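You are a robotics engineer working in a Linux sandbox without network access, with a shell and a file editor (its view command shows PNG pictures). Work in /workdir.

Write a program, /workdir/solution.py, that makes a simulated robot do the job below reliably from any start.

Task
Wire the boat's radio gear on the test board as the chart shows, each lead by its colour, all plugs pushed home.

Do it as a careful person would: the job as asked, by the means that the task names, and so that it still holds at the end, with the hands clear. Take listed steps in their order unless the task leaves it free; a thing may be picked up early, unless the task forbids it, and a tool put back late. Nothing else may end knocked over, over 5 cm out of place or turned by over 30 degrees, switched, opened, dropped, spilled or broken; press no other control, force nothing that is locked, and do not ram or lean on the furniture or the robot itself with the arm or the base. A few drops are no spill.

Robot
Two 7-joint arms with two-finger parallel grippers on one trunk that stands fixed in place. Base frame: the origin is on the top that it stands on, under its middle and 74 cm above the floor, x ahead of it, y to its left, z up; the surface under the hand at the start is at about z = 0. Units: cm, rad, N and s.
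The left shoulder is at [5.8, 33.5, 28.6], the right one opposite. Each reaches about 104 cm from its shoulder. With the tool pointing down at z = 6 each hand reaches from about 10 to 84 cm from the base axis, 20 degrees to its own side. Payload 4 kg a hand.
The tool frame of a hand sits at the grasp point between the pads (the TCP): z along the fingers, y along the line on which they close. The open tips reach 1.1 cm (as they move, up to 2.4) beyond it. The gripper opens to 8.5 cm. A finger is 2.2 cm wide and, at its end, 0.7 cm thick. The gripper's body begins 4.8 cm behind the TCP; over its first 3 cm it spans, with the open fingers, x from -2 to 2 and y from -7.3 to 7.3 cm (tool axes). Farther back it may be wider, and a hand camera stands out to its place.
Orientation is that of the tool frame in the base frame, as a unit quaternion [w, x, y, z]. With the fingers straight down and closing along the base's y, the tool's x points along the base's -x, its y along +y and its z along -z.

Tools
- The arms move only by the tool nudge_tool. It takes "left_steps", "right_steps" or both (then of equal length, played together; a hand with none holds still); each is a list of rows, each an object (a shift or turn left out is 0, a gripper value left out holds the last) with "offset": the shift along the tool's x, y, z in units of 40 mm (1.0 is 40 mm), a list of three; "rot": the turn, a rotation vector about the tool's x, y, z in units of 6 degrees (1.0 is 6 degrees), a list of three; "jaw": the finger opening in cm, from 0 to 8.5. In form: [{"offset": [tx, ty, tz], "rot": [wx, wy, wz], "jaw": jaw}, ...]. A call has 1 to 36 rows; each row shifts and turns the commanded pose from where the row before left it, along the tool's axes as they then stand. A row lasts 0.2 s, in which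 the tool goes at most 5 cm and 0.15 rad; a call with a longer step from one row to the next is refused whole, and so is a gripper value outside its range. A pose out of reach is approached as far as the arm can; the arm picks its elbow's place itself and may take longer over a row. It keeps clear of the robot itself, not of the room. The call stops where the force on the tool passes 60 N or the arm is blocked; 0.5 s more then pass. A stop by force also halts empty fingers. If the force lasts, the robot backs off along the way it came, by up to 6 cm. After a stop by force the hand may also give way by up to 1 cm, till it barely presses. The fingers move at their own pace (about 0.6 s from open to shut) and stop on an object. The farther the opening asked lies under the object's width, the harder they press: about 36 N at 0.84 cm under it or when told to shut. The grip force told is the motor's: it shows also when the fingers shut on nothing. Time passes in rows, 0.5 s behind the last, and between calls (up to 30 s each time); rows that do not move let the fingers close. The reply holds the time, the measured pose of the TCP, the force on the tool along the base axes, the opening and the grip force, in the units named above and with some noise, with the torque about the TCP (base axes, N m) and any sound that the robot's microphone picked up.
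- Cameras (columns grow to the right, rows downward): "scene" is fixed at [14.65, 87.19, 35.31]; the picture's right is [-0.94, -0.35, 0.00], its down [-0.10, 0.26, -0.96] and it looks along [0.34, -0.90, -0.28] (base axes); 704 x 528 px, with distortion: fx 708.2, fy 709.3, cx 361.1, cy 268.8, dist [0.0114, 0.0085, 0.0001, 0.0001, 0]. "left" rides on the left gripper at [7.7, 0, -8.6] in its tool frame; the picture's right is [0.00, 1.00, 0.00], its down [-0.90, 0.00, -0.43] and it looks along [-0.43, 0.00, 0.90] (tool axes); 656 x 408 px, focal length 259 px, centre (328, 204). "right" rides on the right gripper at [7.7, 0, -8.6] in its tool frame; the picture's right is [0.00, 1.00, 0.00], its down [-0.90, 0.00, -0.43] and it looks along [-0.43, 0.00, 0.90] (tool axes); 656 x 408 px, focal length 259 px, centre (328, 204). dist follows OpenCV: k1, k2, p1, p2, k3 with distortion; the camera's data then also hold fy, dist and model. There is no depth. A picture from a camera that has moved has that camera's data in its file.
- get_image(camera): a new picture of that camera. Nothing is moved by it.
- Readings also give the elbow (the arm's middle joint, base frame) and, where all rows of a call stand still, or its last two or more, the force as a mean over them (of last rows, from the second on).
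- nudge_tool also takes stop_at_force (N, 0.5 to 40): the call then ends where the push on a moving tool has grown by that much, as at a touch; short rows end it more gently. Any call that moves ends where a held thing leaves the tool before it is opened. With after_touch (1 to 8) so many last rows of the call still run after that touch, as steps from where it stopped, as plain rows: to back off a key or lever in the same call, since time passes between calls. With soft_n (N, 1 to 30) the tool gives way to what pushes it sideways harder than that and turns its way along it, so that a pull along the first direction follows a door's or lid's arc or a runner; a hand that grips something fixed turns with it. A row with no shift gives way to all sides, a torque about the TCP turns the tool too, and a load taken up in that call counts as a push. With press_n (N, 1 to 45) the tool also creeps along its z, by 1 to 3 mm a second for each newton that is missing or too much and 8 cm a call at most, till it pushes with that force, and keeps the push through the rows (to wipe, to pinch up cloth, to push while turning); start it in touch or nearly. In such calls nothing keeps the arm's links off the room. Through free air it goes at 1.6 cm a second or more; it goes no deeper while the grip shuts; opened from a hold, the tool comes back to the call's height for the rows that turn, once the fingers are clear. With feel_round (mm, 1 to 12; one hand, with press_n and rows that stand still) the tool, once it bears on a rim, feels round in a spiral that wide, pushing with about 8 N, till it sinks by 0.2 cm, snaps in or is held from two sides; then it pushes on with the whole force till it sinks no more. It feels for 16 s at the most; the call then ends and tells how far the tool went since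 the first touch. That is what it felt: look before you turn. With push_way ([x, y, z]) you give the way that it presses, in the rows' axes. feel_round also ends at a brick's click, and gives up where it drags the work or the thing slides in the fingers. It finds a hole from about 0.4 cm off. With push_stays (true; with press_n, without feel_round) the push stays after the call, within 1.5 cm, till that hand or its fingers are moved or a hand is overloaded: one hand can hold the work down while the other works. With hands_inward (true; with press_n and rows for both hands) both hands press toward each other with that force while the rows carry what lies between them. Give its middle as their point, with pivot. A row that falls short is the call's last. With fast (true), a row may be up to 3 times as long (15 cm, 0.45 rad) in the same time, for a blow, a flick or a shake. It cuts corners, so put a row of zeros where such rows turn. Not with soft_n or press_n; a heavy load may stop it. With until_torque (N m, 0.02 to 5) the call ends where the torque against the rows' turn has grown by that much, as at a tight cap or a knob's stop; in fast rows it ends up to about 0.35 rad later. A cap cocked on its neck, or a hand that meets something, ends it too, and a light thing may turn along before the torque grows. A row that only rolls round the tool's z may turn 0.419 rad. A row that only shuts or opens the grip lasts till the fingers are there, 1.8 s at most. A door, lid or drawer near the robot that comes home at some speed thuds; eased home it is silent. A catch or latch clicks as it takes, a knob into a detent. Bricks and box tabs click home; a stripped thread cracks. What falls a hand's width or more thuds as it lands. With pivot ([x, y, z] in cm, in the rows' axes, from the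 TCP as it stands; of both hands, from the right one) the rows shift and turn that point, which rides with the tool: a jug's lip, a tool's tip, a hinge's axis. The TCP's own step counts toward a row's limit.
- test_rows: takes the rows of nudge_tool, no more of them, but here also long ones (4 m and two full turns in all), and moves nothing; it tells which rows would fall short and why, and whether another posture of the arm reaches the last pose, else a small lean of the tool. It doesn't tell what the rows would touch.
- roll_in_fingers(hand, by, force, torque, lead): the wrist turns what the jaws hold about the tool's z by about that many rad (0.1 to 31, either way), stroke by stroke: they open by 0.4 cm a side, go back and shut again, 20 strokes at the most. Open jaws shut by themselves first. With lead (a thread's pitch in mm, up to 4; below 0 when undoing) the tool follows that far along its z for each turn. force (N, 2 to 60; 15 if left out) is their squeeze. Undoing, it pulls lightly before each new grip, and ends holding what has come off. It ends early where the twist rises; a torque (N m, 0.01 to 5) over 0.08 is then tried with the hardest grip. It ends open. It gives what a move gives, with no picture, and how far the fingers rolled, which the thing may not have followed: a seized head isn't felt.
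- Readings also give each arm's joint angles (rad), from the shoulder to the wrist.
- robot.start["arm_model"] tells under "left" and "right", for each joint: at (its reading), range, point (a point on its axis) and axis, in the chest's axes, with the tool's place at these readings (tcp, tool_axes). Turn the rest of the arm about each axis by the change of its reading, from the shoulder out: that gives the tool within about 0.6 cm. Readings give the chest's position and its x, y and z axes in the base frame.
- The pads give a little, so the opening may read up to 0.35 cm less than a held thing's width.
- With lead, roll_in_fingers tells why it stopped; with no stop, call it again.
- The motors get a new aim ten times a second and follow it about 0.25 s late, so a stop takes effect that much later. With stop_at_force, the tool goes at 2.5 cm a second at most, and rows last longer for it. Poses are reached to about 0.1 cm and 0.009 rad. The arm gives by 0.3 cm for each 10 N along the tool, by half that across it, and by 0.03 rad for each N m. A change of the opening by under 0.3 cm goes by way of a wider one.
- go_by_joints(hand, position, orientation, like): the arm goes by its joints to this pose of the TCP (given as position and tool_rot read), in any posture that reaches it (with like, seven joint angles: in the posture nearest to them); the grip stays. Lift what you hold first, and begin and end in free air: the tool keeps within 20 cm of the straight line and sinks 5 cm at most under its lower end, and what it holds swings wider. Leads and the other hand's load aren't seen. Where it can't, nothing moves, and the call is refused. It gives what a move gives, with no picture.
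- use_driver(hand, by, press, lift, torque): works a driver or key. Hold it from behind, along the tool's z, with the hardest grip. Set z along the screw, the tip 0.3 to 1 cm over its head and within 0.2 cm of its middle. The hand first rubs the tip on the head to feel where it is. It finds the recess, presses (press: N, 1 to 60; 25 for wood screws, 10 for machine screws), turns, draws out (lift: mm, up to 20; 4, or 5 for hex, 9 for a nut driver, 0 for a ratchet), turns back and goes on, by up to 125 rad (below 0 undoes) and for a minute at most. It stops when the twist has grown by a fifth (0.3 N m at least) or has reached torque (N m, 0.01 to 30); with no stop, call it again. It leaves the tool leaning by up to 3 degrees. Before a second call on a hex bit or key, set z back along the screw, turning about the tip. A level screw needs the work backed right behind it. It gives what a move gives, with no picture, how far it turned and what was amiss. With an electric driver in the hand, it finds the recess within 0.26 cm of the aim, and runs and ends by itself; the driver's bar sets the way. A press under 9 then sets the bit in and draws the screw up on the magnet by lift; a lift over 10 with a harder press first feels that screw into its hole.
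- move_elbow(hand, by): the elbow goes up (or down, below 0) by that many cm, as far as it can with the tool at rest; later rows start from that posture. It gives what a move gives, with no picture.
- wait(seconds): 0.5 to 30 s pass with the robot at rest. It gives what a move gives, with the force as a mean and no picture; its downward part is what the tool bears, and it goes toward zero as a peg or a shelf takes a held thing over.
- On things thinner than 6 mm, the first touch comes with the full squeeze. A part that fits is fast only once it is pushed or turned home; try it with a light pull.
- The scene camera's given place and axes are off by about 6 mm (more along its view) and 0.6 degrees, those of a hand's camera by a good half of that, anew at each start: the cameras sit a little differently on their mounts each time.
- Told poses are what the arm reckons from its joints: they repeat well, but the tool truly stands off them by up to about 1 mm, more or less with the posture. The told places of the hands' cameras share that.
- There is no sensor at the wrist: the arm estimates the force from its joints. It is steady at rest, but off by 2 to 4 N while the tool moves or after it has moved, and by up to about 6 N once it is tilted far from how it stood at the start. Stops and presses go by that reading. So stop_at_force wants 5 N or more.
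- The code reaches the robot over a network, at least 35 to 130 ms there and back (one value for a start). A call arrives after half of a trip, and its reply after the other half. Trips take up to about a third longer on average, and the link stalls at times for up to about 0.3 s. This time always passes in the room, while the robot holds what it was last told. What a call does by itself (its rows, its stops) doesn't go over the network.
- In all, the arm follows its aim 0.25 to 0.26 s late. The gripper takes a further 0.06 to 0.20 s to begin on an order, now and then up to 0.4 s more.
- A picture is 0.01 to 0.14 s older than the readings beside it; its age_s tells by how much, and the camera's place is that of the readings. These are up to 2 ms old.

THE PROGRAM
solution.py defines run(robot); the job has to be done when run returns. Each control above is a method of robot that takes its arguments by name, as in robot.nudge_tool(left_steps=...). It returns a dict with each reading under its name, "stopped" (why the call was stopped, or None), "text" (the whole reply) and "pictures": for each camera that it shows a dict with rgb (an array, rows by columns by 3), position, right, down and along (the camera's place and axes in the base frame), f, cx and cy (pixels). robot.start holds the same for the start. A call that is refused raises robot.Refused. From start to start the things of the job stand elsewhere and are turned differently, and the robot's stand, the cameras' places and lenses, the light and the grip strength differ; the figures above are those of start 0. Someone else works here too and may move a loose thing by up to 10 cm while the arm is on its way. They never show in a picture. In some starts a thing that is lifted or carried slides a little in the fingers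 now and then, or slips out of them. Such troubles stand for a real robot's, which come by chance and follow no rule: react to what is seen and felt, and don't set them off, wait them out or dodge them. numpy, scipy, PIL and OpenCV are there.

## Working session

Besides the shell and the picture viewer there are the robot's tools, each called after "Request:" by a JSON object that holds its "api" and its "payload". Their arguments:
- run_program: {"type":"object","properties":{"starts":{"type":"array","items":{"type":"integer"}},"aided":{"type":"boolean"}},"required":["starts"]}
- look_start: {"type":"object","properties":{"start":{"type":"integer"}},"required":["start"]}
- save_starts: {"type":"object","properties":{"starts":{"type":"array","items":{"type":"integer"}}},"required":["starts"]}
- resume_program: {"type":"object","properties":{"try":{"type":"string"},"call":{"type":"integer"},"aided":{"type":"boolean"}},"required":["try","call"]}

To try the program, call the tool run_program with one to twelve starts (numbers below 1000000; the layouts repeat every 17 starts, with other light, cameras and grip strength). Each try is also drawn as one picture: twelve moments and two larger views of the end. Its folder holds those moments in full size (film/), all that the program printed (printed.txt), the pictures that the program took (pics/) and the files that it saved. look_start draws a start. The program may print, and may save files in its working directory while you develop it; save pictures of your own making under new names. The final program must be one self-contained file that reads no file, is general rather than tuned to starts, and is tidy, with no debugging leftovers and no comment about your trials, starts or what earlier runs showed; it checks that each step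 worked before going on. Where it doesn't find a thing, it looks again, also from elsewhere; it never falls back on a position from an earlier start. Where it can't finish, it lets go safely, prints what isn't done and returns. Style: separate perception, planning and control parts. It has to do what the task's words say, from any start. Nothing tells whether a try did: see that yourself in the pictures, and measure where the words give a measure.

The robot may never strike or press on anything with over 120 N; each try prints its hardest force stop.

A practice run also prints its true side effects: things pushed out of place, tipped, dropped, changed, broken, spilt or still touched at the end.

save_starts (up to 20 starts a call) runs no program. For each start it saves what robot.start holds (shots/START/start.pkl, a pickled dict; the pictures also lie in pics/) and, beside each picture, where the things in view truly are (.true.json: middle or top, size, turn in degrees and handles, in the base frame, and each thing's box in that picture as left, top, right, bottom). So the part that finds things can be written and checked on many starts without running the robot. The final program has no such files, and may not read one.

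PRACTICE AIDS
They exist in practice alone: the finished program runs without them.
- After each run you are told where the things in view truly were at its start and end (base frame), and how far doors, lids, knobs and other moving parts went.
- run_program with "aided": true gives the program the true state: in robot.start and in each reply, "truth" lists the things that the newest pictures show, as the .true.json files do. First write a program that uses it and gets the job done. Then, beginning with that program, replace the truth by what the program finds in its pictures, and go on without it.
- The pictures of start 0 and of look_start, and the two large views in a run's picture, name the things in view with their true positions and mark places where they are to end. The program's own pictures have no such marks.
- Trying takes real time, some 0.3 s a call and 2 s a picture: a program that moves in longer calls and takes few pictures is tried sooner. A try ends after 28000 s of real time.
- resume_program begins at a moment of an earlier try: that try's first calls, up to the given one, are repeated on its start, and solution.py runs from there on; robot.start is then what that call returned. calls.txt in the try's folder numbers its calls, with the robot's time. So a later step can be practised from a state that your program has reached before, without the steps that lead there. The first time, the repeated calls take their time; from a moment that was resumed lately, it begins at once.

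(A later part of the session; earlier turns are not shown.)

Request:
{"api": "run_program", "payload": {"starts": [424,425,426,427,428,422,443,421,420,423,439,460]}}

```text
start 424: the program ran to its end; ended at 466 s after 257 calls; force stops 0; side effects: none; picture: runs/020_start424/film.png
truly, at the start (base frame, cm): red lead middle [25.0, 13.5, 0.3]; red plug middle [34.2, 18.9, 0.7], turned -85.0 degrees; red plug middle [35.0, 9.9, 0.7], turned -85.0 degrees; yellow lead middle [19.7, 18.0, 0.4]; yellow plug middle [28.9, 23.2, 0.7], turned -85.0 degrees; yellow plug middle [29.5, 14.1, 0.7], turned -86.0 degrees; white lead middle [20.6, -1.3, 0.3]; white plug middle [30.6, 4.8, 0.7], turned -90.0 degrees; white plug middle [30.7, -7.2, 0.7], turned -90.0 degrees; blue lead middle [26.2, -15.3, 0.3]; blue plug middle [36.7, -17.6, 0.7], turned -127.0 degrees; blue plug middle [31.4, -24.8, 0.7], turned -127.0 degrees; wiring chart middle [63.4, 1.3, 13.3], turned -89.0 degrees
truly, at the end (base frame, cm): red lead middle [33.7, 21.0, 1.5]; red plug middle [43.2, 25.0, 3.0], turned -90.0 degrees; red plug middle [43.2, 17.0, 3.0], turned -90.0 degrees; yellow lead middle [33.9, 7.7, 1.5]; yellow plug middle [43.2, 13.5, 3.0], turned -90.0 degrees; yellow plug middle [43.2, 2.0, 3.0], turned -90.0 degrees; white lead middle [34.2, 0.5, 1.4]; white plug middle [43.4, 10.0, 3.0], turned -90.0 degrees; white plug middle [43.4, -9.0, 3.0], turned -90.0 degrees; blue lead middle [34.0, -12.7, 1.5]; blue plug middle [43.4, -5.7, 3.0], turned -90.0 degrees; blue plug middle [43.4, -19.8, 3.0], turned -90.0 degrees; wiring chart middle [63.4, 1.3, 13.3], turned -89.0 degrees; lantern glazing middle [38.0, -42.5, 2.0], turned -90.0 degrees

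start 425: the program ran to its end; ended at 615 s after 334 calls; force stops 0; side effects: none; picture: runs/020_start425/film.png
truly, at the start (base frame, cm): red lead middle [29.0, 14.0, 0.3]; red plug middle [38.2, 19.2, 0.7], turned -86.0 degrees; red plug middle [38.9, 10.2, 0.7], turned -86.0 degrees; yellow lead middle [25.7, 31.0, 0.3]; yellow plug middle [35.9, 33.9, 0.7], turned -99.0 degrees; yellow plug middle [34.4, 25.0, 0.7], turned -99.0 degrees; white lead middle [22.5, -4.8, 0.4]; white plug middle [31.5, 3.1, 0.7], turned -78.0 degrees; white plug middle [33.2, -8.4, 0.7], turned -75.0 degrees; blue lead middle [23.6, -12.7, 0.4]; blue plug middle [34.1, -14.6, 0.7], turned -123.0 degrees; blue plug middle [29.6, -21.6, 0.7], turned -123.0 degrees; wiring chart middle [63.7, 17.3, 13.3], turned -91.0 degrees
truly, at the end (base frame, cm): red lead middle [33.7, 21.0, 1.5]; red plug middle [43.2, 25.0, 3.0], turned -90.0 degrees; red plug middle [43.2, 17.0, 3.0], turned -90.0 degrees; yellow lead middle [33.8, 7.8, 1.5]; yellow plug middle [43.2, 13.5, 3.0], turned -90.0 degrees; yellow plug middle [43.2, 2.0, 3.0], turned -90.0 degrees; white lead middle [34.2, 0.5, 1.4]; white plug middle [43.4, 10.0, 3.0], turned -90.0 degrees; white plug middle [43.4, -9.0, 3.0], turned -90.0 degrees; blue lead middle [34.0, -12.6, 1.5]; blue plug middle [43.4, -5.7, 3.0], turned -90.0 degrees; blue plug middle [43.4, -19.8, 3.0], turned -90.0 degrees; wiring chart middle [63.7, 17.3, 13.3], turned -91.0 degrees; lantern glazing middle [38.0, -42.5, 2.0], turned -90.0 degrees

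start 426: the program ran to its end; ended at 478 s after 255 calls; force stops 0; side effects: none; picture: runs/020_start426/film.png
truly, at the start (base frame, cm): red lead middle [28.2, 14.7, 0.3]; red plug middle [38.6, 16.8, 0.7], turned -104.0 degrees; red plug middle [36.4, 8.1, 0.7], turned -104.0 degrees; yellow lead middle [27.6, 26.8, 0.3]; yellow plug middle [36.4, 32.6, 0.7], turned -82.0 degrees; yellow plug middle [37.7, 23.7, 0.7], turned -82.0 degrees; white lead middle [26.9, -2.7, 0.3]; white plug middle [36.9, 3.3, 0.7], turned -90.0 degrees; white plug middle [36.9, -8.7, 0.7], turned -90.0 degrees; blue lead middle [23.0, -20.9, 0.3]; blue plug middle [32.7, -16.0, 0.7], turned -88.0 degrees; blue plug middle [33.1, -25.0, 0.7], turned -88.0 degrees; wiring chart middle [64.0, 0.1, 13.3], turned -91.0 degrees; lantern glazing middle [38.0, -42.5, 2.0], turned -90.0 degrees
truly, at the end (base frame, cm): red lead middle [33.7, 21.3, 1.4]; red plug middle [43.1, 25.0, 2.9], turned -90.0 degrees; red plug middle [43.2, 17.0, 3.0], turned -90.0 degrees; yellow lead middle [33.9, 7.7, 1.6]; yellow plug middle [43.2, 13.5, 3.0], turned -90.0 degrees; yellow plug middle [43.2, 2.0, 3.0], turned -90.0 degrees; white lead middle [34.2, 0.5, 1.4]; white plug middle [43.4, 10.0, 3.0], turned -90.0 degrees; white plug middle [43.4, -9.0, 3.0], turned -90.0 degrees; blue lead middle [34.0, -12.6, 1.5]; blue plug middle [43.4, -5.7, 3.0], turned -90.0 degrees; blue plug middle [43.4, -19.8, 3.0], turned -90.0 degrees; wiring chart middle [64.0, 0.1, 13.3], turned -91.0 degrees; lantern glazing middle [38.0, -42.5, 2.0], turned -90.0 degrees

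start 427: the program ran to its end; ended at 419 s after 235 calls; force stops 0; side effects: none; picture: runs/020_start427/film.png
truly, at the start (base frame, cm): red lead middle [28.2, 12.6, 0.3]; red plug middle [38.0, 16.7, 0.7], turned -92.0 degrees; red plug middle [37.6, 7.7, 0.7], turned -92.0 degrees; yellow lead middle [23.4, 22.8, 0.4]; yellow plug middle [34.0, 22.6, 0.7], turned -116.0 degrees; yellow plug middle [30.0, 14.6, 0.7], turned -117.0 degrees; white lead middle [21.3, -3.7, 0.3]; white plug middle [33.0, -4.2, 0.7], turned -123.0 degrees; white plug middle [26.4, -14.3, 0.7], turned -123.0 degrees; blue lead middle [24.5, -25.8, 0.3]; blue plug middle [35.1, -23.5, 0.7], turned -103.0 degrees; blue plug middle [33.1, -32.3, 0.7], turned -103.0 degrees; wiring chart middle [64.2, -6.2, 13.3], turned -90.0 degrees; lantern glazing middle [38.0, -52.5, 2.0], turned -90.0 degrees; chimney pot middle [46.0, -55.5, 0.9], turned -90.0 degrees
truly, at the end (base frame, cm): red lead middle [33.7, 10.9, 1.5]; red plug middle [43.2, 15.0, 3.0], turned -90.0 degrees; red plug middle [43.2, 7.0, 3.0], turned -90.0 degrees; yellow lead middle [33.9, -2.3, 1.5]; yellow plug middle [43.2, 3.5, 3.0], turned -90.0 degrees; yellow plug middle [43.2, -8.0, 3.0], turned -90.0 degrees; white lead middle [34.2, -9.5, 1.4]; white plug middle [43.4, 0.0, 3.0], turned -90.0 degrees; white plug middle [43.4, -19.0, 3.0], turned -89.0 degrees; blue lead middle [34.0, -22.7, 1.5]; blue plug middle [43.4, -15.7, 3.0], turned -90.0 degrees; blue plug middle [43.4, -29.8, 3.0], turned -90.0 degrees; wiring chart middle [64.2, -6.2, 13.3], turned -90.0 degrees; lantern glazing middle [38.0, -52.5, 2.0], turned -90.0 degrees

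start 428: the program ran to its end; ended at 476 s after 261 calls; force stops 0; side effects: none; picture: runs/020_start428/film.png
truly, at the start (base frame, cm): red lead middle [29.0, 29.5, 0.3]; red plug middle [39.5, 33.0, 0.7], turned -95.0 degrees; red plug middle [37.3, 22.2, 0.7], turned -106.0 degrees; yellow lead middle [28.3, 34.4, 0.4]; yellow plug middle [37.2, 38.6, 0.7], turned -92.0 degrees; yellow plug middle [38.6, 31.4, 0.7], turned -85.0 degrees; white lead middle [28.1, 5.7, 0.3]; white plug middle [39.7, 7.1, 0.7], turned -114.0 degrees; white plug middle [34.8, -3.9, 0.7], turned -114.0 degrees; blue lead middle [21.2, -16.3, 0.3]; blue plug middle [30.7, -11.1, 0.7], turned -86.0 degrees; blue plug middle [31.3, -20.1, 0.7], turned -86.0 degrees; wiring chart middle [63.2, 13.2, 13.3], turned -90.0 degrees
truly, at the end (base frame, cm): red lead middle [33.7, 26.0, 1.4]; red plug middle [43.2, 30.0, 3.0], turned -90.0 degrees; red plug middle [43.1, 22.0, 2.9], turned -90.0 degrees; yellow lead middle [33.8, 12.8, 1.6]; yellow plug middle [43.2, 18.5, 3.0], turned -90.0 degrees; yellow plug middle [43.2, 7.0, 3.0], turned -90.0 degrees; white lead middle [34.2, 5.5, 1.4]; white plug middle [43.4, 15.0, 3.0], turned -90.0 degrees; white plug middle [43.4, -4.0, 3.0], turned -90.0 degrees; blue lead middle [34.0, -7.6, 1.6]; blue plug middle [43.4, -0.7, 3.0], turned -90.0 degrees; blue plug middle [43.4, -14.8, 3.0], turned -90.0 degrees; wiring chart middle [63.2, 13.2, 13.3], turned -90.0 degrees; lantern glazing middle [38.0, -37.5, 2.0], turned -90.0 degrees

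start 422: the program ran to its end; ended at 613 s after 329 calls; force stops 0; side effects: none; picture: runs/020_start422/film.png
truly, at the start (base frame, cm): red lead middle [27.9, 18.4, 0.4]; red plug middle [38.5, 17.7, 0.7], turned -118.0 degrees; red plug middle [34.1, 9.8, 0.7], turned -119.0 degrees; yellow lead middle [28.6, 25.2, 0.4]; yellow plug middle [35.1, 33.5, 0.7], turned -62.0 degrees; yellow plug middle [39.3, 25.5, 0.7], turned -64.0 degrees; white lead middle [26.3, -2.3, 0.3]; white plug middle [36.7, 3.1, 0.7], turned -93.0 degrees; white plug middle [35.9, -8.9, 0.7], turned -93.0 degrees; blue lead middle [27.5, -17.8, 0.3]; blue plug middle [36.9, -12.5, 0.7], turned -85.0 degrees; blue plug middle [37.6, -21.4, 0.7], turned -85.0 degrees; wiring chart middle [64.0, 0.2, 13.3], turned -90.0 degrees; lantern glazing middle [38.0, -42.5, 2.0], turned -90.0 degrees
truly, at the end (base frame, cm): red lead middle [33.7, 20.9, 1.6]; red plug middle [43.2, 25.0, 3.0], turned -90.0 degrees; red plug middle [43.2, 17.0, 3.0], turned -90.0 degrees; yellow lead middle [33.8, 7.7, 1.5]; yellow plug middle [43.2, 13.5, 3.0], turned -90.0 degrees; yellow plug middle [43.2, 2.0, 3.0], turned -90.0 degrees; white lead middle [34.2, 0.5, 1.4]; white plug middle [43.4, 10.0, 3.0], turned -90.0 degrees; white plug middle [43.4, -9.0, 3.0], turned -89.0 degrees; blue lead middle [34.0, -12.7, 1.5]; blue plug middle [43.4, -5.7, 3.0], turned -90.0 degrees; blue plug middle [43.4, -19.8, 3.0], turned -90.0 degrees; wiring chart middle [64.0, 0.2, 13.3], turned -90.0 degrees; lantern glazing middle [38.0, -42.5, 2.0], turned -90.0 degrees
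The yellow lead needs another look: stopped in row 11 (left hand): the force on the tool changed by as much as was asked; the commanded pose now lies on the row's line, as far along as the tool got.

start 443: the program ran to its end; ended at 502 s after 272 calls; force stops 0; side effects: none; picture: runs/020_start443/film.png
truly, at the start (base frame, cm): red lead middle [28.2, 14.7, 0.3]; red plug middle [38.6, 16.8, 0.7], turned -104.0 degrees; red plug middle [36.4, 8.1, 0.7], turned -104.0 degrees; yellow lead middle [27.6, 26.8, 0.3]; yellow plug middle [36.4, 32.6, 0.7], turned -82.0 degrees; yellow plug middle [37.7, 23.7, 0.7], turned -82.0 degrees; white lead middle [26.9, -2.7, 0.3]; white plug middle [36.9, 3.3, 0.7], turned -90.0 degrees; white plug middle [36.9, -8.7, 0.7], turned -90.0 degrees; blue lead middle [23.0, -20.9, 0.3]; blue plug middle [32.7, -16.0, 0.7], turned -88.0 degrees; blue plug middle [33.1, -25.0, 0.7], turned -88.0 degrees; wiring chart middle [64.0, 0.1, 13.3], turned -91.0 degrees
truly, at the end (base frame, cm): red lead middle [33.7, 21.1, 1.5]; red plug middle [43.2, 25.0, 3.0], turned -90.0 degrees; red plug middle [43.2, 17.0, 3.0], turned -90.0 degrees; yellow lead middle [33.9, 7.8, 1.5]; yellow plug middle [43.2, 13.5, 3.0], turned -90.0 degrees; yellow plug middle [43.2, 2.0, 3.0], turned -90.0 degrees; white lead middle [34.2, 0.5, 1.4]; white plug middle [43.4, 10.0, 3.0], turned -90.0 degrees; white plug middle [43.4, -9.0, 3.0], turned -90.0 degrees; blue lead middle [34.0, -12.6, 1.5]; blue plug middle [43.4, -5.7, 3.0], turned -90.0 degrees; blue plug middle [43.4, -19.8, 3.0], turned -90.0 degrees; wiring chart middle [64.0, 0.1, 13.3], turned -91.0 degrees; lantern glazing middle [38.0, -42.5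, 2.0], turned -90.0 degrees

start 421: the program ran to its end; ended at 509 s after 272 calls; force stops 0; side effects: none; picture: runs/020_start421/film.png
truly, at the start (base frame, cm): red lead middle [28.0, 1.8, 0.3]; red plug middle [37.0, 7.5, 0.7], turned -83.0 degrees; red plug middle [38.1, -1.4, 0.7], turned -83.0 degrees; yellow lead middle [28.4, 21.9, 0.3]; yellow plug middle [38.9, 22.9, 0.7], turned -110.0 degrees; yellow plug middle [35.9, 14.4, 0.7], turned -110.0 degrees; white lead middle [17.2, -5.0, 0.3]; white plug middle [27.2, 1.1, 0.7], turned -89.0 degrees; white plug middle [27.3, -10.9, 0.7], turned -89.0 degrees; blue lead middle [22.7, -22.8, 0.3]; blue plug middle [30.3, -15.2, 0.7], turned -69.0 degrees; blue plug middle [33.5, -23.6, 0.7], turned -69.0 degrees; lantern glazing middle [38.0, -52.5, 2.0], turned -90.0 degrees; chimney pot middle [46.0, -55.5, 0.9], turned -90.0 degrees; wiring chart middle [63.9, -4.0, 13.3], turned -90.0 degrees; wide tower ring middle [28.0, -52.0, 1.6], turned -90.0 degrees
truly, at the end (base frame, cm): red lead middle [33.7, 10.9, 1.5]; red plug middle [43.2, 15.0, 3.0], turned -90.0 degrees; red plug middle [43.2, 7.0, 3.0], turned -90.0 degrees; yellow lead middle [33.8, -2.2, 1.4]; yellow plug middle [43.2, 3.5, 3.0], turned -90.0 degrees; yellow plug middle [43.2, -8.0, 3.0], turned -90.0 degrees; white lead middle [34.2, -9.5, 1.5]; white plug middle [43.4, 0.0, 3.0], turned -90.0 degrees; white plug middle [43.4, -19.0, 3.0], turned -90.0 degrees; blue lead middle [34.0, -22.7, 1.5]; blue plug middle [43.4, -15.7, 3.0], turned -90.0 degrees; blue plug middle [43.4, -29.8, 3.0], turned -90.0 degrees; wiring chart middle [63.9, -4.0, 13.3], turned -90.0 degrees; lantern glazing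 middle [38.0, -52.5, 2.0], turned -90.0 degrees

start 420: the program ran to its end; ended at 507 s after 276 calls; force stops 0; side effects: none; picture: runs/020_start420/film.png
truly, at the start (base frame, cm): red lead middle [24.6, 2.2, 0.3]; red plug middle [34.1, 6.9, 0.7], turned -89.0 degrees; red plug middle [34.3, -2.1, 0.7], turned -89.0 degrees; yellow lead middle [29.2, 17.5, 0.3]; yellow plug middle [38.5, 22.5, 0.7], turned -87.0 degrees; yellow plug middle [39.0, 13.5, 0.7], turned -87.0 degrees; white lead middle [24.9, -16.7, 0.3]; white plug middle [31.2, -6.8, 0.7], turned -64.0 degrees; white plug middle [36.5, -17.6, 0.7], turned -64.0 degrees; blue lead middle [27.2, -27.5, 0.3]; blue plug middle [38.0, -27.1, 0.7], turned -112.0 degrees; blue plug middle [34.6, -35.4, 0.7], turned -112.0 degrees; wiring chart middle [64.5, -3.7, 13.3], turned -89.0 degrees; lantern glazing middle [38.0, -52.5, 2.0], turned -90.0 degrees; chimney pot middle [46.0, -55.5, 0.9], turned -90.0 degrees
truly, at the end (base frame, cm): red lead middle [33.7, 11.1, 1.4]; red plug middle [43.2, 15.0, 3.0], turned -90.0 degrees; red plug middle [43.2, 7.0, 2.9], turned -90.0 degrees; yellow lead middle [33.8, -2.2, 1.5]; yellow plug middle [43.2, 3.5, 3.0], turned -90.0 degrees; yellow plug middle [43.2, -8.0, 3.0], turned -90.0 degrees; white lead middle [34.2, -9.5, 1.4]; white plug middle [43.4, 0.0, 3.0], turned -90.0 degrees; white plug middle [43.4, -19.0, 3.0], turned -89.0 degrees; blue lead middle [34.0, -22.7, 1.6]; blue plug middle [43.4, -15.7, 3.0], turned -90.0 degrees; blue plug middle [43.4, -29.8, 3.0], turned -90.0 degrees; wiring chart middle [64.5, -3.7, 13.3], turned -89.0 degrees; lantern glazing middle [38.0, -52.5, 2.0], turned -90.0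 degrees

start 423: the program ran to its end; ended at 493 s after 274 calls; force stops 0; side effects: none; picture: runs/020_start423/film.png
truly, at the start (base frame, cm): red lead middle [30.4, 13.1, 0.3]; red plug middle [39.9, 17.8, 0.7], turned -89.0 degrees; red plug middle [40.1, 8.8, 0.7], turned -89.0 degrees; yellow lead middle [28.6, 28.0, 0.3]; yellow plug middle [38.3, 32.1, 0.7], turned -92.0 degrees; yellow plug middle [37.9, 23.1, 0.7], turned -92.0 degrees; white lead middle [18.9, 7.9, 0.3]; white plug middle [30.0, 11.7, 0.7], turned -101.0 degrees; white plug middle [27.6, 0.0, 0.7], turned -101.0 degrees; blue lead middle [24.9, -18.3, 0.3]; blue plug middle [33.9, -12.5, 0.7], turned -82.0 degrees; blue plug middle [35.3, -21.4, 0.7], turned -82.0 degrees; wiring chart middle [63.8, 10.5, 13.3], turned -89.0 degrees
truly, at the end (base frame, cm): red lead middle [33.7, 21.0, 1.5]; red plug middle [43.2, 25.0, 3.0], turned -90.0 degrees; red plug middle [43.2, 17.0, 3.0], turned -90.0 degrees; yellow lead middle [33.9, 7.9, 1.5]; yellow plug middle [43.2, 13.5, 3.0], turned -90.0 degrees; yellow plug middle [43.2, 2.0, 3.0], turned -90.0 degrees; white lead middle [34.2, 0.4, 1.4]; white plug middle [43.4, 10.0, 3.0], turned -89.0 degrees; white plug middle [43.4, -9.0, 3.0], turned -89.0 degrees; blue lead middle [34.0, -12.7, 1.5]; blue plug middle [43.4, -5.7, 3.0], turned -90.0 degrees; blue plug middle [43.4, -19.8, 3.0], turned -90.0 degrees; wiring chart middle [63.8, 10.5, 13.3], turned -89.0 degrees; lantern glazing middle [38.0, -42.5, 2.0], turned -90.0 degrees

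start 439: the program ran to its end; ended at 558 s after 313 calls; force stops 0; side effects: none; picture: runs/020_start439/film.png
truly, at the start (base frame, cm): red lead middle [27.9, 18.4, 0.4]; red plug middle [38.5, 17.7, 0.7], turned -118.0 degrees; red plug middle [34.1, 9.8, 0.7], turned -119.0 degrees; yellow lead middle [28.6, 25.2, 0.4]; yellow plug middle [35.1, 33.5, 0.7], turned -62.0 degrees; yellow plug middle [39.3, 25.5, 0.7], turned -64.0 degrees; white lead middle [26.3, -2.3, 0.3]; white plug middle [36.7, 3.1, 0.7], turned -93.0 degrees; white plug middle [35.9, -8.9, 0.7], turned -93.0 degrees; blue lead middle [27.5, -17.8, 0.3]; blue plug middle [36.9, -12.5, 0.7], turned -85.0 degrees; blue plug middle [37.6, -21.4, 0.7], turned -85.0 degrees; wiring chart middle [64.0, 0.2, 13.3], turned -90.0 degrees
truly, at the end (base frame, cm): red lead middle [33.7, 20.9, 1.5]; red plug middle [43.2, 25.0, 3.0], turned -90.0 degrees; red plug middle [43.2, 17.0, 3.0], turned -90.0 degrees; yellow lead middle [33.9, 7.7, 1.5]; yellow plug middle [43.2, 13.5, 3.0], turned -90.0 degrees; yellow plug middle [43.2, 2.0, 3.0], turned -90.0 degrees; white lead middle [34.2, 0.5, 1.4]; white plug middle [43.4, 10.0, 3.0], turned -90.0 degrees; white plug middle [43.4, -9.0, 3.0], turned -90.0 degrees; blue lead middle [34.0, -12.7, 1.5]; blue plug middle [43.4, -5.7, 3.0], turned -90.0 degrees; blue plug middle [43.4, -19.8, 3.0], turned -90.0 degrees; wiring chart middle [64.0, 0.2, 13.3], turned -90.0 degrees; lantern glazing middle [38.0, -42.5, 2.0], turned -90.0 degrees

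start 460: the program ran to its end; ended at 480 s after 256 calls; force stops 0; side effects: none; picture: runs/020_start460/film.png
truly, at the start (base frame, cm): red lead middle [28.2, 14.7, 0.3]; red plug middle [38.6, 16.8, 0.7], turned -104.0 degrees; red plug middle [36.4, 8.1, 0.7], turned -104.0 degrees; yellow lead middle [27.6, 26.8, 0.3]; yellow plug middle [36.4, 32.6, 0.7], turned -82.0 degrees; yellow plug middle [37.7, 23.7, 0.7], turned -82.0 degrees; white lead middle [26.9, -2.7, 0.3]; white plug middle [36.9, 3.3, 0.7], turned -90.0 degrees; white plug middle [36.9, -8.7, 0.7], turned -90.0 degrees; blue lead middle [23.0, -20.9, 0.3]; blue plug middle [32.7, -16.0, 0.7], turned -88.0 degrees; blue plug middle [33.1, -25.0, 0.7], turned -88.0 degrees; wiring chart middle [64.0, 0.1, 13.3], turned -91.0 degrees
truly, at the end (base frame, cm): red lead middle [33.7, 21.3, 1.5]; red plug middle [43.2, 25.0, 3.0], turned -90.0 degrees; red plug middle [43.2, 17.0, 3.0], turned -90.0 degrees; yellow lead middle [33.8, 7.8, 1.6]; yellow plug middle [43.2, 13.5, 3.0], turned -90.0 degrees; yellow plug middle [43.2, 2.0, 3.0], turned -90.0 degrees; white lead middle [34.2, 0.5, 1.4]; white plug middle [43.4, 10.0, 3.0], turned -90.0 degrees; white plug middle [43.4, -9.0, 3.0], turned -90.0 degrees; blue lead middle [34.0, -12.7, 1.6]; blue plug middle [43.4, -5.7, 3.0], turned -90.0 degrees; blue plug middle [43.4, -19.8, 3.0], turned -90.0 degrees; wiring chart middle [64.0, 0.1, 13.3], turned -91.0 degrees; lantern glazing middle [38.0, -42.5, 2.0], turned -90.0 degrees
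```

```bash
cd /workdir && cp solution.py src_018/final_020.txt && for d in runs/020_*; do echo "== $d"; cat $d/printed.txt; done; ls runs/020_start426 runs/020_start426/film; cat top2.py
```

```text
== runs/020_start420
== runs/020_start421
== runs/020_start422
The yellow lead needs another look: stopped in row 11 (left hand): the force on the tool changed by as much as was asked; the commanded pose now lies on the row's line, as far along as the tool got.
== runs/020_start423
== runs/020_start424
== runs/020_start425
== runs/020_start426
== runs/020_start427
== runs/020_start428
== runs/020_start439
== runs/020_start443
== runs/020_start460
runs/020_start426:
calls.txt
film
film.png
pics
printed.txt
solution.py

runs/020_start426/film:
00_0s.png
01_37s.png
02_57s.png
03_85s.png
04_110s.png
05_139s.png
06_164s.png
07_211s.png
08_263s.png
09_330s.png
10_388s.png
11_478s.png
"""top-down mosaics of the surveys of a run without logs: python3 top2.py run face y from to"""
import sys,glob,json,cv2,numpy as np
from PIL import Image
from solution import View,pose,lattice
d='runs/'+sys.argv[1]; b=pose([float(sys.argv[2]),float(sys.argv[3]),0]); fs=sorted(glob.glob(d+'/pics/*.json'),key=lambda f:int(f.split('/')[-1].split('_')[0]))
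fs=[f for f in fs if 'true' not in f]
def view(f):
    j=json.load(open(f)); j['rgb']=np.array(Image.open(glob.glob(f[:-4]+'[pj][np]g')[0]).convert('RGB')); return View(j,pose(),pose())
ims=[]
for f,g in zip(fs,fs[1:]):
    if 'left' in f and 'right' in g:
        L,R=view(f),view(g)
        if abs(L.camera.place[2]-R.camera.place[2])<1 and L.camera.place[2]>30:
            G=b(lattice(np.arange(3,-30,-.13),np.arange(38,-10,-.13),[.8]))[:,:,0]
            im=L.sample(L.rgb,G).astype(np.uint8); cv2.putText(im,f.split('/')[-1][:-5],(3,248),0,.45,(255,255,255)); ims.append(im)
ims=ims[int(sys.argv[4]):int(sys.argv[5])]; ims+=[0*ims[0]]*(-len(ims)%4)
Image.fromarray(np.vstack([np.hstack(ims[k:k+4]) for k in range(0,len(ims),4)])).save('v/a.png')
```

View /workdir/runs/020_start426/film.png

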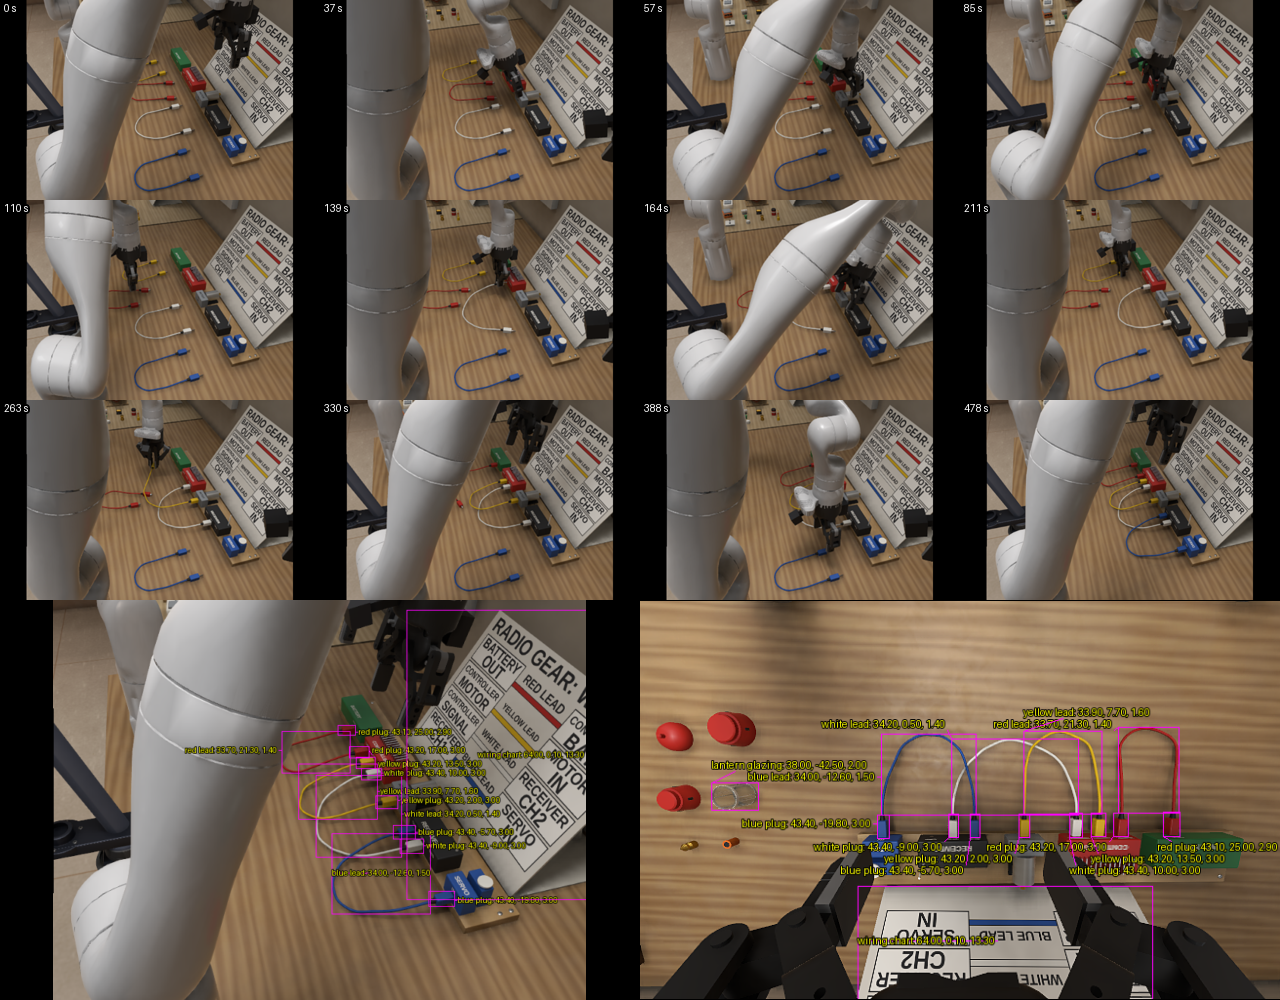

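Request:
{"api": "run_program", "payload": {"starts": [412,413,414,415,416,417,418,419,880012,91457,333338,606061]}}

```text
start 412: the program ran to its end; ended at 491 s after 274 calls; force stops 0; side effects: none; picture: runs/021_start412/film.png
truly, at the start (base frame, cm): red lead middle [27.0, 16.0, 0.3]; red plug middle [37.5, 17.1, 0.7], turned -109.0 degrees; red plug middle [34.6, 8.6, 0.7], turned -109.0 degrees; yellow lead middle [30.8, 27.6, 0.3]; yellow plug middle [40.4, 31.8, 0.7], turned -92.0 degrees; yellow plug middle [40.2, 22.8, 0.7], turned -92.0 degrees; white lead middle [28.3, -4.0, 0.3]; white plug middle [36.8, 4.0, 0.7], turned -78.0 degrees; white plug middle [39.4, -7.7, 0.7], turned -78.0 degrees; blue lead middle [26.4, -24.0, 0.3]; blue plug middle [34.1, -16.5, 0.7], turned -70.0 degrees; blue plug middle [37.2, -24.9, 0.7], turned -70.0 degrees; wiring chart middle [63.3, 9.6, 13.3], turned -90.0 degrees; lantern glazing middle [38.0, -42.5, 2.0], turned -90.0 degrees; wide tower ring middle [28.0, -42.0, 1.6], turned -90.0 degrees; chimney pot middle [46.0, -45.5, 0.9], turned -90.0 degrees
truly, at the end (base frame, cm): red lead middle [33.7, 21.0, 1.5]; red plug middle [43.2, 25.0, 3.0], turned -90.0 degrees; red plug middle [43.2, 17.0, 3.0], turned -90.0 degrees; yellow lead middle [33.8, 7.8, 1.5]; yellow plug middle [43.2, 13.5, 3.0], turned -90.0 degrees; yellow plug middle [43.2, 2.0, 3.0], turned -90.0 degrees; white lead middle [34.2, 0.5, 1.4]; white plug middle [43.4, 10.0, 3.0], turned -90.0 degrees; white plug middle [43.4, -9.0, 3.0], turned -90.0 degrees; blue lead middle [34.0, -12.7, 1.5]; blue plug middle [43.4, -5.7, 3.0], turned -90.0 degrees; blue plug middle [43.4, -19.8, 3.0],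 turned -90.0 degrees; wiring chart middle [63.3, 9.6, 13.3], turned -90.0 degrees; lantern glazing middle [38.0, -42.5, 2.0], turned -90.0 degrees

start 413: the program ran to its end; ended at 468 s after 256 calls; force stops 0; side effects: none; picture: runs/021_start413/film.png
truly, at the start (base frame, cm): red lead middle [21.6, 16.4, 0.3]; red plug middle [28.8, 24.1, 0.7], turned -68.0 degrees; red plug middle [32.1, 15.7, 0.7], turned -68.0 degrees; yellow lead middle [21.8, 32.5, 0.3]; yellow plug middle [31.0, 37.7, 0.7], turned -85.0 degrees; yellow plug middle [31.7, 28.8, 0.7], turned -85.0 degrees; white lead middle [21.6, 0.1, 0.3]; white plug middle [30.0, 8.2, 0.7], turned -76.0 degrees; white plug middle [32.9, -3.4, 0.7], turned -76.0 degrees; blue lead middle [14.1, -11.6, 0.3]; blue plug middle [23.5, -6.3, 0.7], turned -85.0 degrees; blue plug middle [24.2, -15.3, 0.7], turned -85.0 degrees; wiring chart middle [58.7, 5.4, 13.3], turned -88.0 degrees
truly, at the end (base frame, cm): red lead middle [28.7, 26.0, 1.5]; red plug middle [38.1, 30.0, 3.0], turned -90.0 degrees; red plug middle [38.2, 22.0, 3.0], turned -90.0 degrees; yellow lead middle [28.9, 12.8, 1.5]; yellow plug middle [38.2, 18.5, 3.0], turned -90.0 degrees; yellow plug middle [38.2, 7.0, 3.0], turned -90.0 degrees; white lead middle [29.2, 5.6, 1.4]; white plug middle [38.4, 15.0, 3.0], turned -89.0 degrees; white plug middle [38.4, -4.0, 3.0], turned -90.0 degrees; blue lead middle [29.0, -7.6, 1.5]; blue plug middle [38.4, -0.7, 3.0], turned -90.0 degrees; blue plug middle [38.4, -14.8, 3.0], turned -90.0 degrees; wiring chart middle [58.7, 5.4, 13.3], turned -88.0 degrees; lantern glazing middle [33.0, -37.5, 2.0], turned -90.0 degrees

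start 414: the program ran to its end; ended at 475 s after 257 calls; force stops 0; side effects: none; picture: runs/021_start414/film.png
truly, at the start (base frame, cm): red lead middle [24.3, 10.5, 0.3]; red plug middle [34.1, 14.5, 0.7], turned -93.0 degrees; red plug middle [33.6, 5.5, 0.7], turned -93.0 degrees; yellow plug middle [22.9, 9.4, 0.7], turned -77.0 degrees; white lead middle [16.4, -4.0, 0.3]; white plug middle [27.8, -1.3, 0.7], turned -108.0 degrees; white plug middle [24.2, -12.8, 0.7], turned -107.0 degrees; blue lead middle [13.6, -18.3, 0.3]; blue plug middle [24.4, -19.3, 0.7], turned -120.0 degrees; blue plug middle [19.9, -27.1, 0.7], turned -120.0 degrees; wiring chart middle [58.6, 2.1, 13.3], turned -91.0 degrees
truly, at the end (base frame, cm): red lead middle [28.7, 16.1, 1.5]; red plug middle [38.2, 20.0, 3.0], turned -90.0 degrees; red plug middle [38.2, 12.0, 3.0], turned -90.0 degrees; yellow lead middle [28.8, 2.7, 1.6]; yellow plug middle [38.1, 8.5, 3.1], turned -89.0 degrees; yellow plug middle [38.2, -3.0, 3.0], turned -90.0 degrees; white lead middle [29.2, -4.5, 1.4]; white plug middle [38.4, 5.0, 3.0], turned -90.0 degrees; white plug middle [38.4, -14.0, 3.0], turned -90.0 degrees; blue lead middle [29.0, -17.6, 1.5]; blue plug middle [38.4, -10.7, 3.0], turned -90.0 degrees; blue plug middle [38.4, -24.8, 3.0], turned -90.0 degrees; wiring chart middle [58.6, 2.1, 13.3], turned -91.0 degrees; lantern glazing middle [33.0, -47.5, 2.0], turned -90.0 degrees

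start 415: the program ran to its end; ended at 527 s after 280 calls; force stops 0; side effects: none; picture: runs/021_start415/film.png
truly, at the start (base frame, cm): red lead middle [28.0, 12.7, 0.3]; red plug middle [36.8, 15.9, 0.7], turned -87.0 degrees; red plug middle [37.3, 6.9, 0.7], turned -87.0 degrees; yellow lead middle [20.2, 20.7, 0.4]; yellow plug middle [30.2, 24.2, 0.7], turned -96.0 degrees; yellow plug middle [29.3, 15.2, 0.7], turned -96.0 degrees; white lead middle [24.2, 1.2, 0.3]; white plug middle [35.9, 1.8, 0.7], turned -118.0 degrees; white plug middle [30.3, -8.8, 0.7], turned -118.0 degrees; blue lead middle [28.1, -22.0, 0.3]; blue plug middle [37.6, -16.8, 0.7], turned -86.0 degrees; blue plug middle [38.3, -25.8, 0.7], turned -86.0 degrees; wiring chart middle [64.8, 10.7, 13.3], turned -89.0 degrees
truly, at the end (base frame, cm): red lead middle [34.3, 22.7, 1.4]; red plug middle [43.2, 25.0, 3.0], turned -90.0 degrees; red plug middle [43.2, 17.0, 3.0], turned -90.0 degrees; yellow lead middle [33.8, 7.8, 1.6]; yellow plug middle [43.2, 13.5, 3.0], turned -90.0 degrees; yellow plug middle [43.2, 2.0, 3.0], turned -90.0 degrees; white lead middle [34.2, 0.5, 1.4]; white plug middle [43.4, 10.0, 3.0], turned -89.0 degrees; white plug middle [43.4, -9.0, 3.0], turned -90.0 degrees; blue lead middle [34.0, -12.6, 1.5]; blue plug middle [43.4, -5.7, 3.0], turned -90.0 degrees; blue plug middle [43.4, -19.8, 3.0], turned -90.0 degrees; wiring chart middle [64.8, 10.7, 13.3], turned -89.0 degrees; lantern glazing middle [38.0, -42.5, 2.0], turned -90.0 degrees

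start 416: the program ran to its end; ended at 515 s after 274 calls; force stops 0; side effects: none; picture: runs/021_start416/film.png
truly, at the start (base frame, cm): red lead middle [25.9, 13.4, 0.3]; red plug middle [34.9, 18.9, 0.7], turned -84.0 degrees; red plug middle [35.9, 9.9, 0.7], turned -84.0 degrees; yellow lead middle [29.7, 28.3, 0.3]; yellow plug middle [38.3, 34.4, 0.7], turned -80.0 degrees; yellow plug middle [39.9, 25.6, 0.7], turned -80.0 degrees; white lead middle [18.7, -1.5, 0.3]; white plug middle [27.8, 5.8, 0.7], turned -82.0 degrees; white plug middle [29.4, -6.1, 0.7], turned -82.0 degrees; blue lead middle [22.5, -19.7, 0.3]; blue plug middle [29.3, -11.3, 0.7], turned -63.0 degrees; blue plug middle [33.4, -19.3, 0.7], turned -63.0 degrees; wiring chart middle [63.5, 5.1, 13.3], turned -92.0 degrees
truly, at the end (base frame, cm): red lead middle [33.7, 21.0, 1.5]; red plug middle [43.2, 25.0, 3.0], turned -90.0 degrees; red plug middle [43.2, 17.0, 3.0], turned -90.0 degrees; yellow lead middle [33.9, 7.8, 1.5]; yellow plug middle [43.2, 13.5, 3.0], turned -90.0 degrees; yellow plug middle [43.2, 2.0, 3.0], turned -90.0 degrees; white lead middle [34.2, 0.5, 1.4]; white plug middle [43.4, 10.0, 3.0], turned -90.0 degrees; white plug middle [43.4, -9.0, 3.0], turned -90.0 degrees; blue lead middle [34.0, -12.7, 1.6]; blue plug middle [43.4, -5.7, 3.0], turned -90.0 degrees; blue plug middle [43.4, -19.8, 3.0], turned -90.0 degrees; wiring chart middle [63.5, 5.1, 13.3], turned -92.0 degrees; lantern glazing middle [38.0, -42.5, 2.0], turned -90.0 degrees

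start 417: the program ran to its end; ended at 654 s after 355 calls; force stops 0; side effects: none; picture: runs/021_start417/film.png
truly, at the start (base frame, cm): red lead middle [23.6, -1.4, 0.6]; red plug middle [27.7, 8.7, 0.7], turned -46.0 degrees; red plug middle [33.4, 1.7, 0.7], turned -45.0 degrees; yellow lead middle [22.9, 20.9, 0.3]; yellow plug middle [31.9, 26.5, 0.7], turned -84.0 degrees; yellow plug middle [32.9, 17.5, 0.7], turned -84.0 degrees; white lead middle [21.8, -7.6, 0.3]; white plug middle [33.5, -8.6, 0.7], turned -125.0 degrees; white plug middle [26.4, -18.3, 0.7], turned -126.0 degrees; blue lead middle [20.3, -33.0, 0.3]; blue plug middle [29.9, -28.1, 0.7], turned -87.0 degrees; blue plug middle [30.3, -37.0, 0.7], turned -87.0 degrees; wiring chart middle [59.4, -0.8, 13.3], turned -91.0 degrees
truly, at the end (base frame, cm): red lead middle [28.7, 11.1, 1.4]; red plug middle [38.2, 15.0, 3.0], turned -90.0 degrees; red plug middle [38.2, 7.0, 3.0], turned -90.0 degrees; yellow lead middle [28.8, -2.2, 1.6]; yellow plug middle [38.2, 3.5, 3.0], turned -90.0 degrees; yellow plug middle [38.2, -8.0, 3.0], turned -90.0 degrees; white lead middle [29.2, -9.5, 1.4]; white plug middle [38.4, 0.0, 3.0], turned -90.0 degrees; white plug middle [38.4, -19.0, 3.0], turned -90.0 degrees; blue lead middle [29.0, -22.6, 1.5]; blue plug middle [38.4, -15.7, 3.0], turned -90.0 degrees; blue plug middle [38.4, -29.8, 3.0], turned -90.0 degrees; wiring chart middle [59.4, -0.8, 13.3], turned -91.0 degrees; lantern glazing middle [33.0, -52.5, 2.0], turned -90.0 degrees
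The red lead needs another look: stopped in row 12 (right hand): the force on the tool changed by as much as was asked; the commanded pose now lies on the row's line, as far along as the tool got.
The red lead needs another look: stopped in row 12 (right hand): the force on the tool changed by as much as was asked; the commanded pose now lies on the row's line, as far along as the tool got.
The red lead needs another look: stopped in row 12 (right hand): the force on the tool changed by as much as was asked; the commanded pose now lies on the row's line, as far along as the tool got.

start 418: the program ran to its end; ended at 563 s after 312 calls; force stops 0; side effects: none; picture: runs/021_start418/film.png
truly, at the start (base frame, cm): red lead middle [26.7, 12.4, 0.3]; red plug middle [36.9, 15.2, 0.7], turned -100.0 degrees; red plug middle [35.4, 6.3, 0.7], turned -100.0 degrees; yellow lead middle [29.0, 27.3, 0.3]; yellow plug middle [39.3, 29.7, 0.7], turned -102.0 degrees; yellow plug middle [37.5, 20.9, 0.7], turned -102.0 degrees; white lead middle [26.6, -8.1, 0.3]; white plug middle [34.7, 0.4, 0.7], turned -75.0 degrees; white plug middle [37.8, -11.2, 0.7], turned -75.0 degrees; blue lead middle [19.8, -14.4, 0.4]; blue plug middle [29.2, -9.0, 0.7], turned -84.0 degrees; blue plug middle [30.0, -18.0, 0.7], turned -84.0 degrees; wiring chart middle [64.6, -0.3, 13.3], turned -90.0 degrees; lantern glazing middle [38.0, -47.5, 2.0], turned -90.0 degrees
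truly, at the end (base frame, cm): red lead middle [33.7, 16.0, 1.5]; red plug middle [43.2, 20.0, 3.0], turned -90.0 degrees; red plug middle [43.2, 12.0, 3.0], turned -90.0 degrees; yellow lead middle [33.8, 2.8, 1.4]; yellow plug middle [43.1, 8.5, 2.9], turned -90.0 degrees; yellow plug middle [43.2, -3.0, 3.0], turned -90.0 degrees; white lead middle [34.2, -4.5, 1.4]; white plug middle [43.4, 5.0, 3.0], turned -90.0 degrees; white plug middle [43.4, -14.0, 3.0], turned -90.0 degrees; blue lead middle [34.0, -17.6, 1.5]; blue plug middle [43.4, -10.7, 3.0], turned -90.0 degrees; blue plug middle [43.4, -24.8, 3.0], turned -90.0 degrees; wiring chart middle [64.6, -0.3, 13.3], turned -90.0 degrees; lantern glazing middle [38.0, -47.5, 2.0], turned -90.0 degrees

start 419: the program ran to its end; ended at 489 s after 275 calls; force stops 0; side effects: none; picture: runs/021_start419/film.png
truly, at the start (base frame, cm): red lead middle [19.4, 13.1, 0.4]; red plug middle [27.6, 19.9, 0.7], turned -76.0 degrees; red plug middle [29.8, 11.1, 0.7], turned -76.0 degrees; yellow lead middle [25.6, 21.6, 0.3]; yellow plug middle [35.4, 25.4, 0.7], turned -94.0 degrees; yellow plug middle [34.8, 16.4, 0.7], turned -94.0 degrees; white lead middle [21.5, -0.1, 0.3]; white plug middle [32.9, 2.4, 0.7], turned -108.0 degrees; white plug middle [29.1, -9.0, 0.7], turned -108.0 degrees; blue lead middle [19.0, -26.1, 0.3]; blue plug middle [25.9, -17.7, 0.7], turned -64.0 degrees; blue plug middle [29.8, -25.9, 0.7], turned -64.0 degrees; wiring chart middle [58.7, 9.3, 13.3], turned -91.0 degrees
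truly, at the end (base frame, cm): red lead middle [28.7, 21.0, 1.4]; red plug middle [38.2, 25.0, 2.9], turned -90.0 degrees; red plug middle [38.2, 17.0, 3.0], turned -90.0 degrees; yellow lead middle [28.8, 7.8, 1.5]; yellow plug middle [38.2, 13.5, 3.0], turned -90.0 degrees; yellow plug middle [38.2, 2.0, 3.0], turned -90.0 degrees; white lead middle [29.2, 0.5, 1.4]; white plug middle [38.4, 10.0, 3.0], turned -90.0 degrees; white plug middle [38.4, -9.0, 3.0], turned -90.0 degrees; blue lead middle [29.0, -12.7, 1.5]; blue plug middle [38.4, -5.7, 3.0], turned -90.0 degrees; blue plug middle [38.4, -19.8, 3.0], turned -90.0 degrees; wiring chart middle [58.7, 9.3, 13.3], turned -91.0 degrees; lantern glazing middle [33.0, -42.5, 2.0], turned -90.0 degrees

start 880012: the program ran to its end; ended at 518 s after 280 calls; force stops 0; side effects: none; picture: runs/021_start880012/film.png
truly, at the start (base frame, cm): red lead middle [28.0, 12.7, 0.3]; red plug middle [36.8, 15.9, 0.7], turned -87.0 degrees; red plug middle [37.3, 6.9, 0.7], turned -87.0 degrees; yellow lead middle [20.2, 20.7, 0.4]; yellow plug middle [30.2, 24.2, 0.7], turned -96.0 degrees; yellow plug middle [29.3, 15.2, 0.7], turned -96.0 degrees; white lead middle [24.2, 1.2, 0.3]; white plug middle [35.9, 1.8, 0.7], turned -118.0 degrees; white plug middle [30.3, -8.8, 0.7], turned -118.0 degrees; blue lead middle [28.1, -22.0, 0.3]; blue plug middle [37.6, -16.8, 0.7], turned -86.0 degrees; blue plug middle [38.3, -25.8, 0.7], turned -86.0 degrees; wiring chart middle [64.8, 10.7, 13.3], turned -89.0 degrees
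truly, at the end (base frame, cm): red lead middle [34.3, 22.7, 1.5]; red plug middle [43.2, 25.0, 3.0], turned -90.0 degrees; red plug middle [43.2, 17.0, 3.0], turned -90.0 degrees; yellow lead middle [33.8, 7.7, 1.5]; yellow plug middle [43.2, 13.5, 3.0], turned -90.0 degrees; yellow plug middle [43.2, 2.0, 3.0], turned -90.0 degrees; white lead middle [34.2, 0.5, 1.4]; white plug middle [43.4, 10.0, 3.0], turned -90.0 degrees; white plug middle [43.4, -9.0, 3.0], turned -90.0 degrees; blue lead middle [34.0, -12.6, 1.5]; blue plug middle [43.4, -5.7, 3.0], turned -90.0 degrees; blue plug middle [43.4, -19.8, 3.0], turned -90.0 degrees; wiring chart middle [64.8, 10.7, 13.3], turned -89.0 degrees; lantern glazing middle [38.0, -42.5, 2.0], turned -90.0 degrees

start 91457: the program ran to its end; ended at 572 s after 327 calls; force stops 0; side effects: none; picture: runs/021_start91457/film.png
truly, at the start (base frame, cm): red lead middle [27.9, 18.4, 0.4]; red plug middle [38.5, 17.7, 0.7], turned -118.0 degrees; red plug middle [34.1, 9.8, 0.7], turned -119.0 degrees; yellow lead middle [28.6, 25.2, 0.4]; yellow plug middle [35.1, 33.5, 0.7], turned -62.0 degrees; yellow plug middle [39.3, 25.5, 0.7], turned -64.0 degrees; white lead middle [26.3, -2.3, 0.3]; white plug middle [36.7, 3.1, 0.7], turned -93.0 degrees; white plug middle [35.9, -8.9, 0.7], turned -93.0 degrees; blue lead middle [27.5, -17.8, 0.3]; blue plug middle [36.9, -12.5, 0.7], turned -85.0 degrees; blue plug middle [37.6, -21.4, 0.7], turned -85.0 degrees; wiring chart middle [64.0, 0.2, 13.3], turned -90.0 degrees
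truly, at the end (base frame, cm): red lead middle [33.7, 20.9, 1.5]; red plug middle [43.2, 25.0, 3.0], turned -90.0 degrees; red plug middle [43.2, 17.0, 3.0], turned -90.0 degrees; yellow lead middle [33.9, 7.7, 1.5]; yellow plug middle [43.2, 13.5, 3.0], turned -90.0 degrees; yellow plug middle [43.2, 2.0, 3.0], turned -90.0 degrees; white lead middle [34.2, 0.5, 1.4]; white plug middle [43.4, 10.0, 3.0], turned -90.0 degrees; white plug middle [43.4, -9.0, 3.0], turned -90.0 degrees; blue lead middle [34.0, -12.6, 1.5]; blue plug middle [43.4, -5.7, 3.0], turned -90.0 degrees; blue plug middle [43.4, -19.8, 3.0], turned -90.0 degrees; wiring chart middle [64.0, 0.2, 13.3], turned -90.0 degrees; lantern glazing middle [38.0, -42.5, 2.0], turned -90.0 degrees
The yellow lead needs another look: stopped in row 11 (left hand): the force on the tool changed by as much as was asked; the commanded pose now lies on the row's line, as far along as the tool got.

start 333338: the program ran to its end; ended at 414 s after 234 calls; force stops 0; side effects: none; picture: runs/021_start333338/film.png
truly, at the start (base frame, cm): red lead middle [28.2, 12.6, 0.3]; red plug middle [38.0, 16.7, 0.7], turned -92.0 degrees; red plug middle [37.6, 7.7, 0.7], turned -92.0 degrees; yellow lead middle [23.4, 22.8, 0.4]; yellow plug middle [34.0, 22.6, 0.7], turned -116.0 degrees; yellow plug middle [30.0, 14.6, 0.7], turned -117.0 degrees; white lead middle [21.3, -3.7, 0.3]; white plug middle [33.0, -4.2, 0.7], turned -123.0 degrees; white plug middle [26.4, -14.3, 0.7], turned -123.0 degrees; blue lead middle [24.5, -25.8, 0.3]; blue plug middle [35.1, -23.5, 0.7], turned -103.0 degrees; blue plug middle [33.1, -32.3, 0.7], turned -103.0 degrees; wiring chart middle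 [64.2, -6.2, 13.3], turned -90.0 degrees; lantern glazing middle [38.0, -52.5, 2.0], turned -90.0 degrees; chimney pot middle [46.0, -55.5, 0.9], turned -90.0 degrees; wide tower ring middle [28.0, -52.0, 1.6], turned -90.0 degrees
truly, at the end (base frame, cm): red lead middle [33.7, 10.9, 1.5]; red plug middle [43.2, 15.0, 3.0], turned -90.0 degrees; red plug middle [43.2, 7.0, 3.0], turned -90.0 degrees; yellow lead middle [33.8, -2.3, 1.6]; yellow plug middle [43.2, 3.5, 3.0], turned -90.0 degrees; yellow plug middle [43.2, -8.0, 3.0], turned -90.0 degrees; white lead middle [34.2, -9.5, 1.4]; white plug middle [43.4, 0.0, 3.0], turned -90.0 degrees; white plug middle [43.4, -19.0, 3.0], turned -90.0 degrees; blue lead middle [34.0, -22.7, 1.5]; blue plug middle [43.4, -15.7, 3.0], turned -90.0 degrees; blue plug middle [43.4, -29.8, 3.0], turned -90.0 degrees; wiring chart middle [64.2, -6.2, 13.3], turned -90.0 degrees; lantern glazing middle [38.0, -52.5, 2.0], turned -90.0 degrees

start 606061: the program ran to its end; ended at 512 s after 275 calls; force stops 0; side effects: none; picture: runs/021_start606061/film.png
truly, at the start (base frame, cm): red lead middle [19.4, 13.1, 0.4]; red plug middle [27.6, 19.9, 0.7], turned -76.0 degrees; red plug middle [29.8, 11.1, 0.7], turned -76.0 degrees; yellow lead middle [25.6, 21.6, 0.3]; yellow plug middle [35.4, 25.4, 0.7], turned -94.0 degrees; yellow plug middle [34.8, 16.4, 0.7], turned -94.0 degrees; white lead middle [21.5, -0.1, 0.3]; white plug middle [32.9, 2.4, 0.7], turned -108.0 degrees; white plug middle [29.1, -9.0, 0.7], turned -108.0 degrees; blue lead middle [19.0, -26.1, 0.3]; blue plug middle [25.9, -17.7, 0.7], turned -64.0 degrees; blue plug middle [29.8, -25.9, 0.7], turned -64.0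 degrees; wiring chart middle [58.7, 9.3, 13.3], turned -91.0 degrees
truly, at the end (base frame, cm): red lead middle [28.7, 21.0, 1.5]; red plug middle [38.2, 25.0, 3.0], turned -90.0 degrees; red plug middle [38.2, 17.0, 3.0], turned -90.0 degrees; yellow lead middle [28.8, 7.8, 1.5]; yellow plug middle [38.2, 13.5, 3.0], turned -90.0 degrees; yellow plug middle [38.2, 2.0, 3.0], turned -90.0 degrees; white lead middle [29.2, 0.5, 1.4]; white plug middle [38.4, 10.0, 3.0], turned -90.0 degrees; white plug middle [38.4, -9.0, 3.0], turned -90.0 degrees; blue lead middle [29.0, -12.6, 1.5]; blue plug middle [38.4, -5.7, 3.0], turned -90.0 degrees; blue plug middle [38.4, -19.8, 3.0], turned -90.0 degrees; wiring chart middle [58.7, 9.3, 13.3], turned -91.0 degrees; lantern glazing middle [33.0, -42.5, 2.0], turned -90.0 degrees
```

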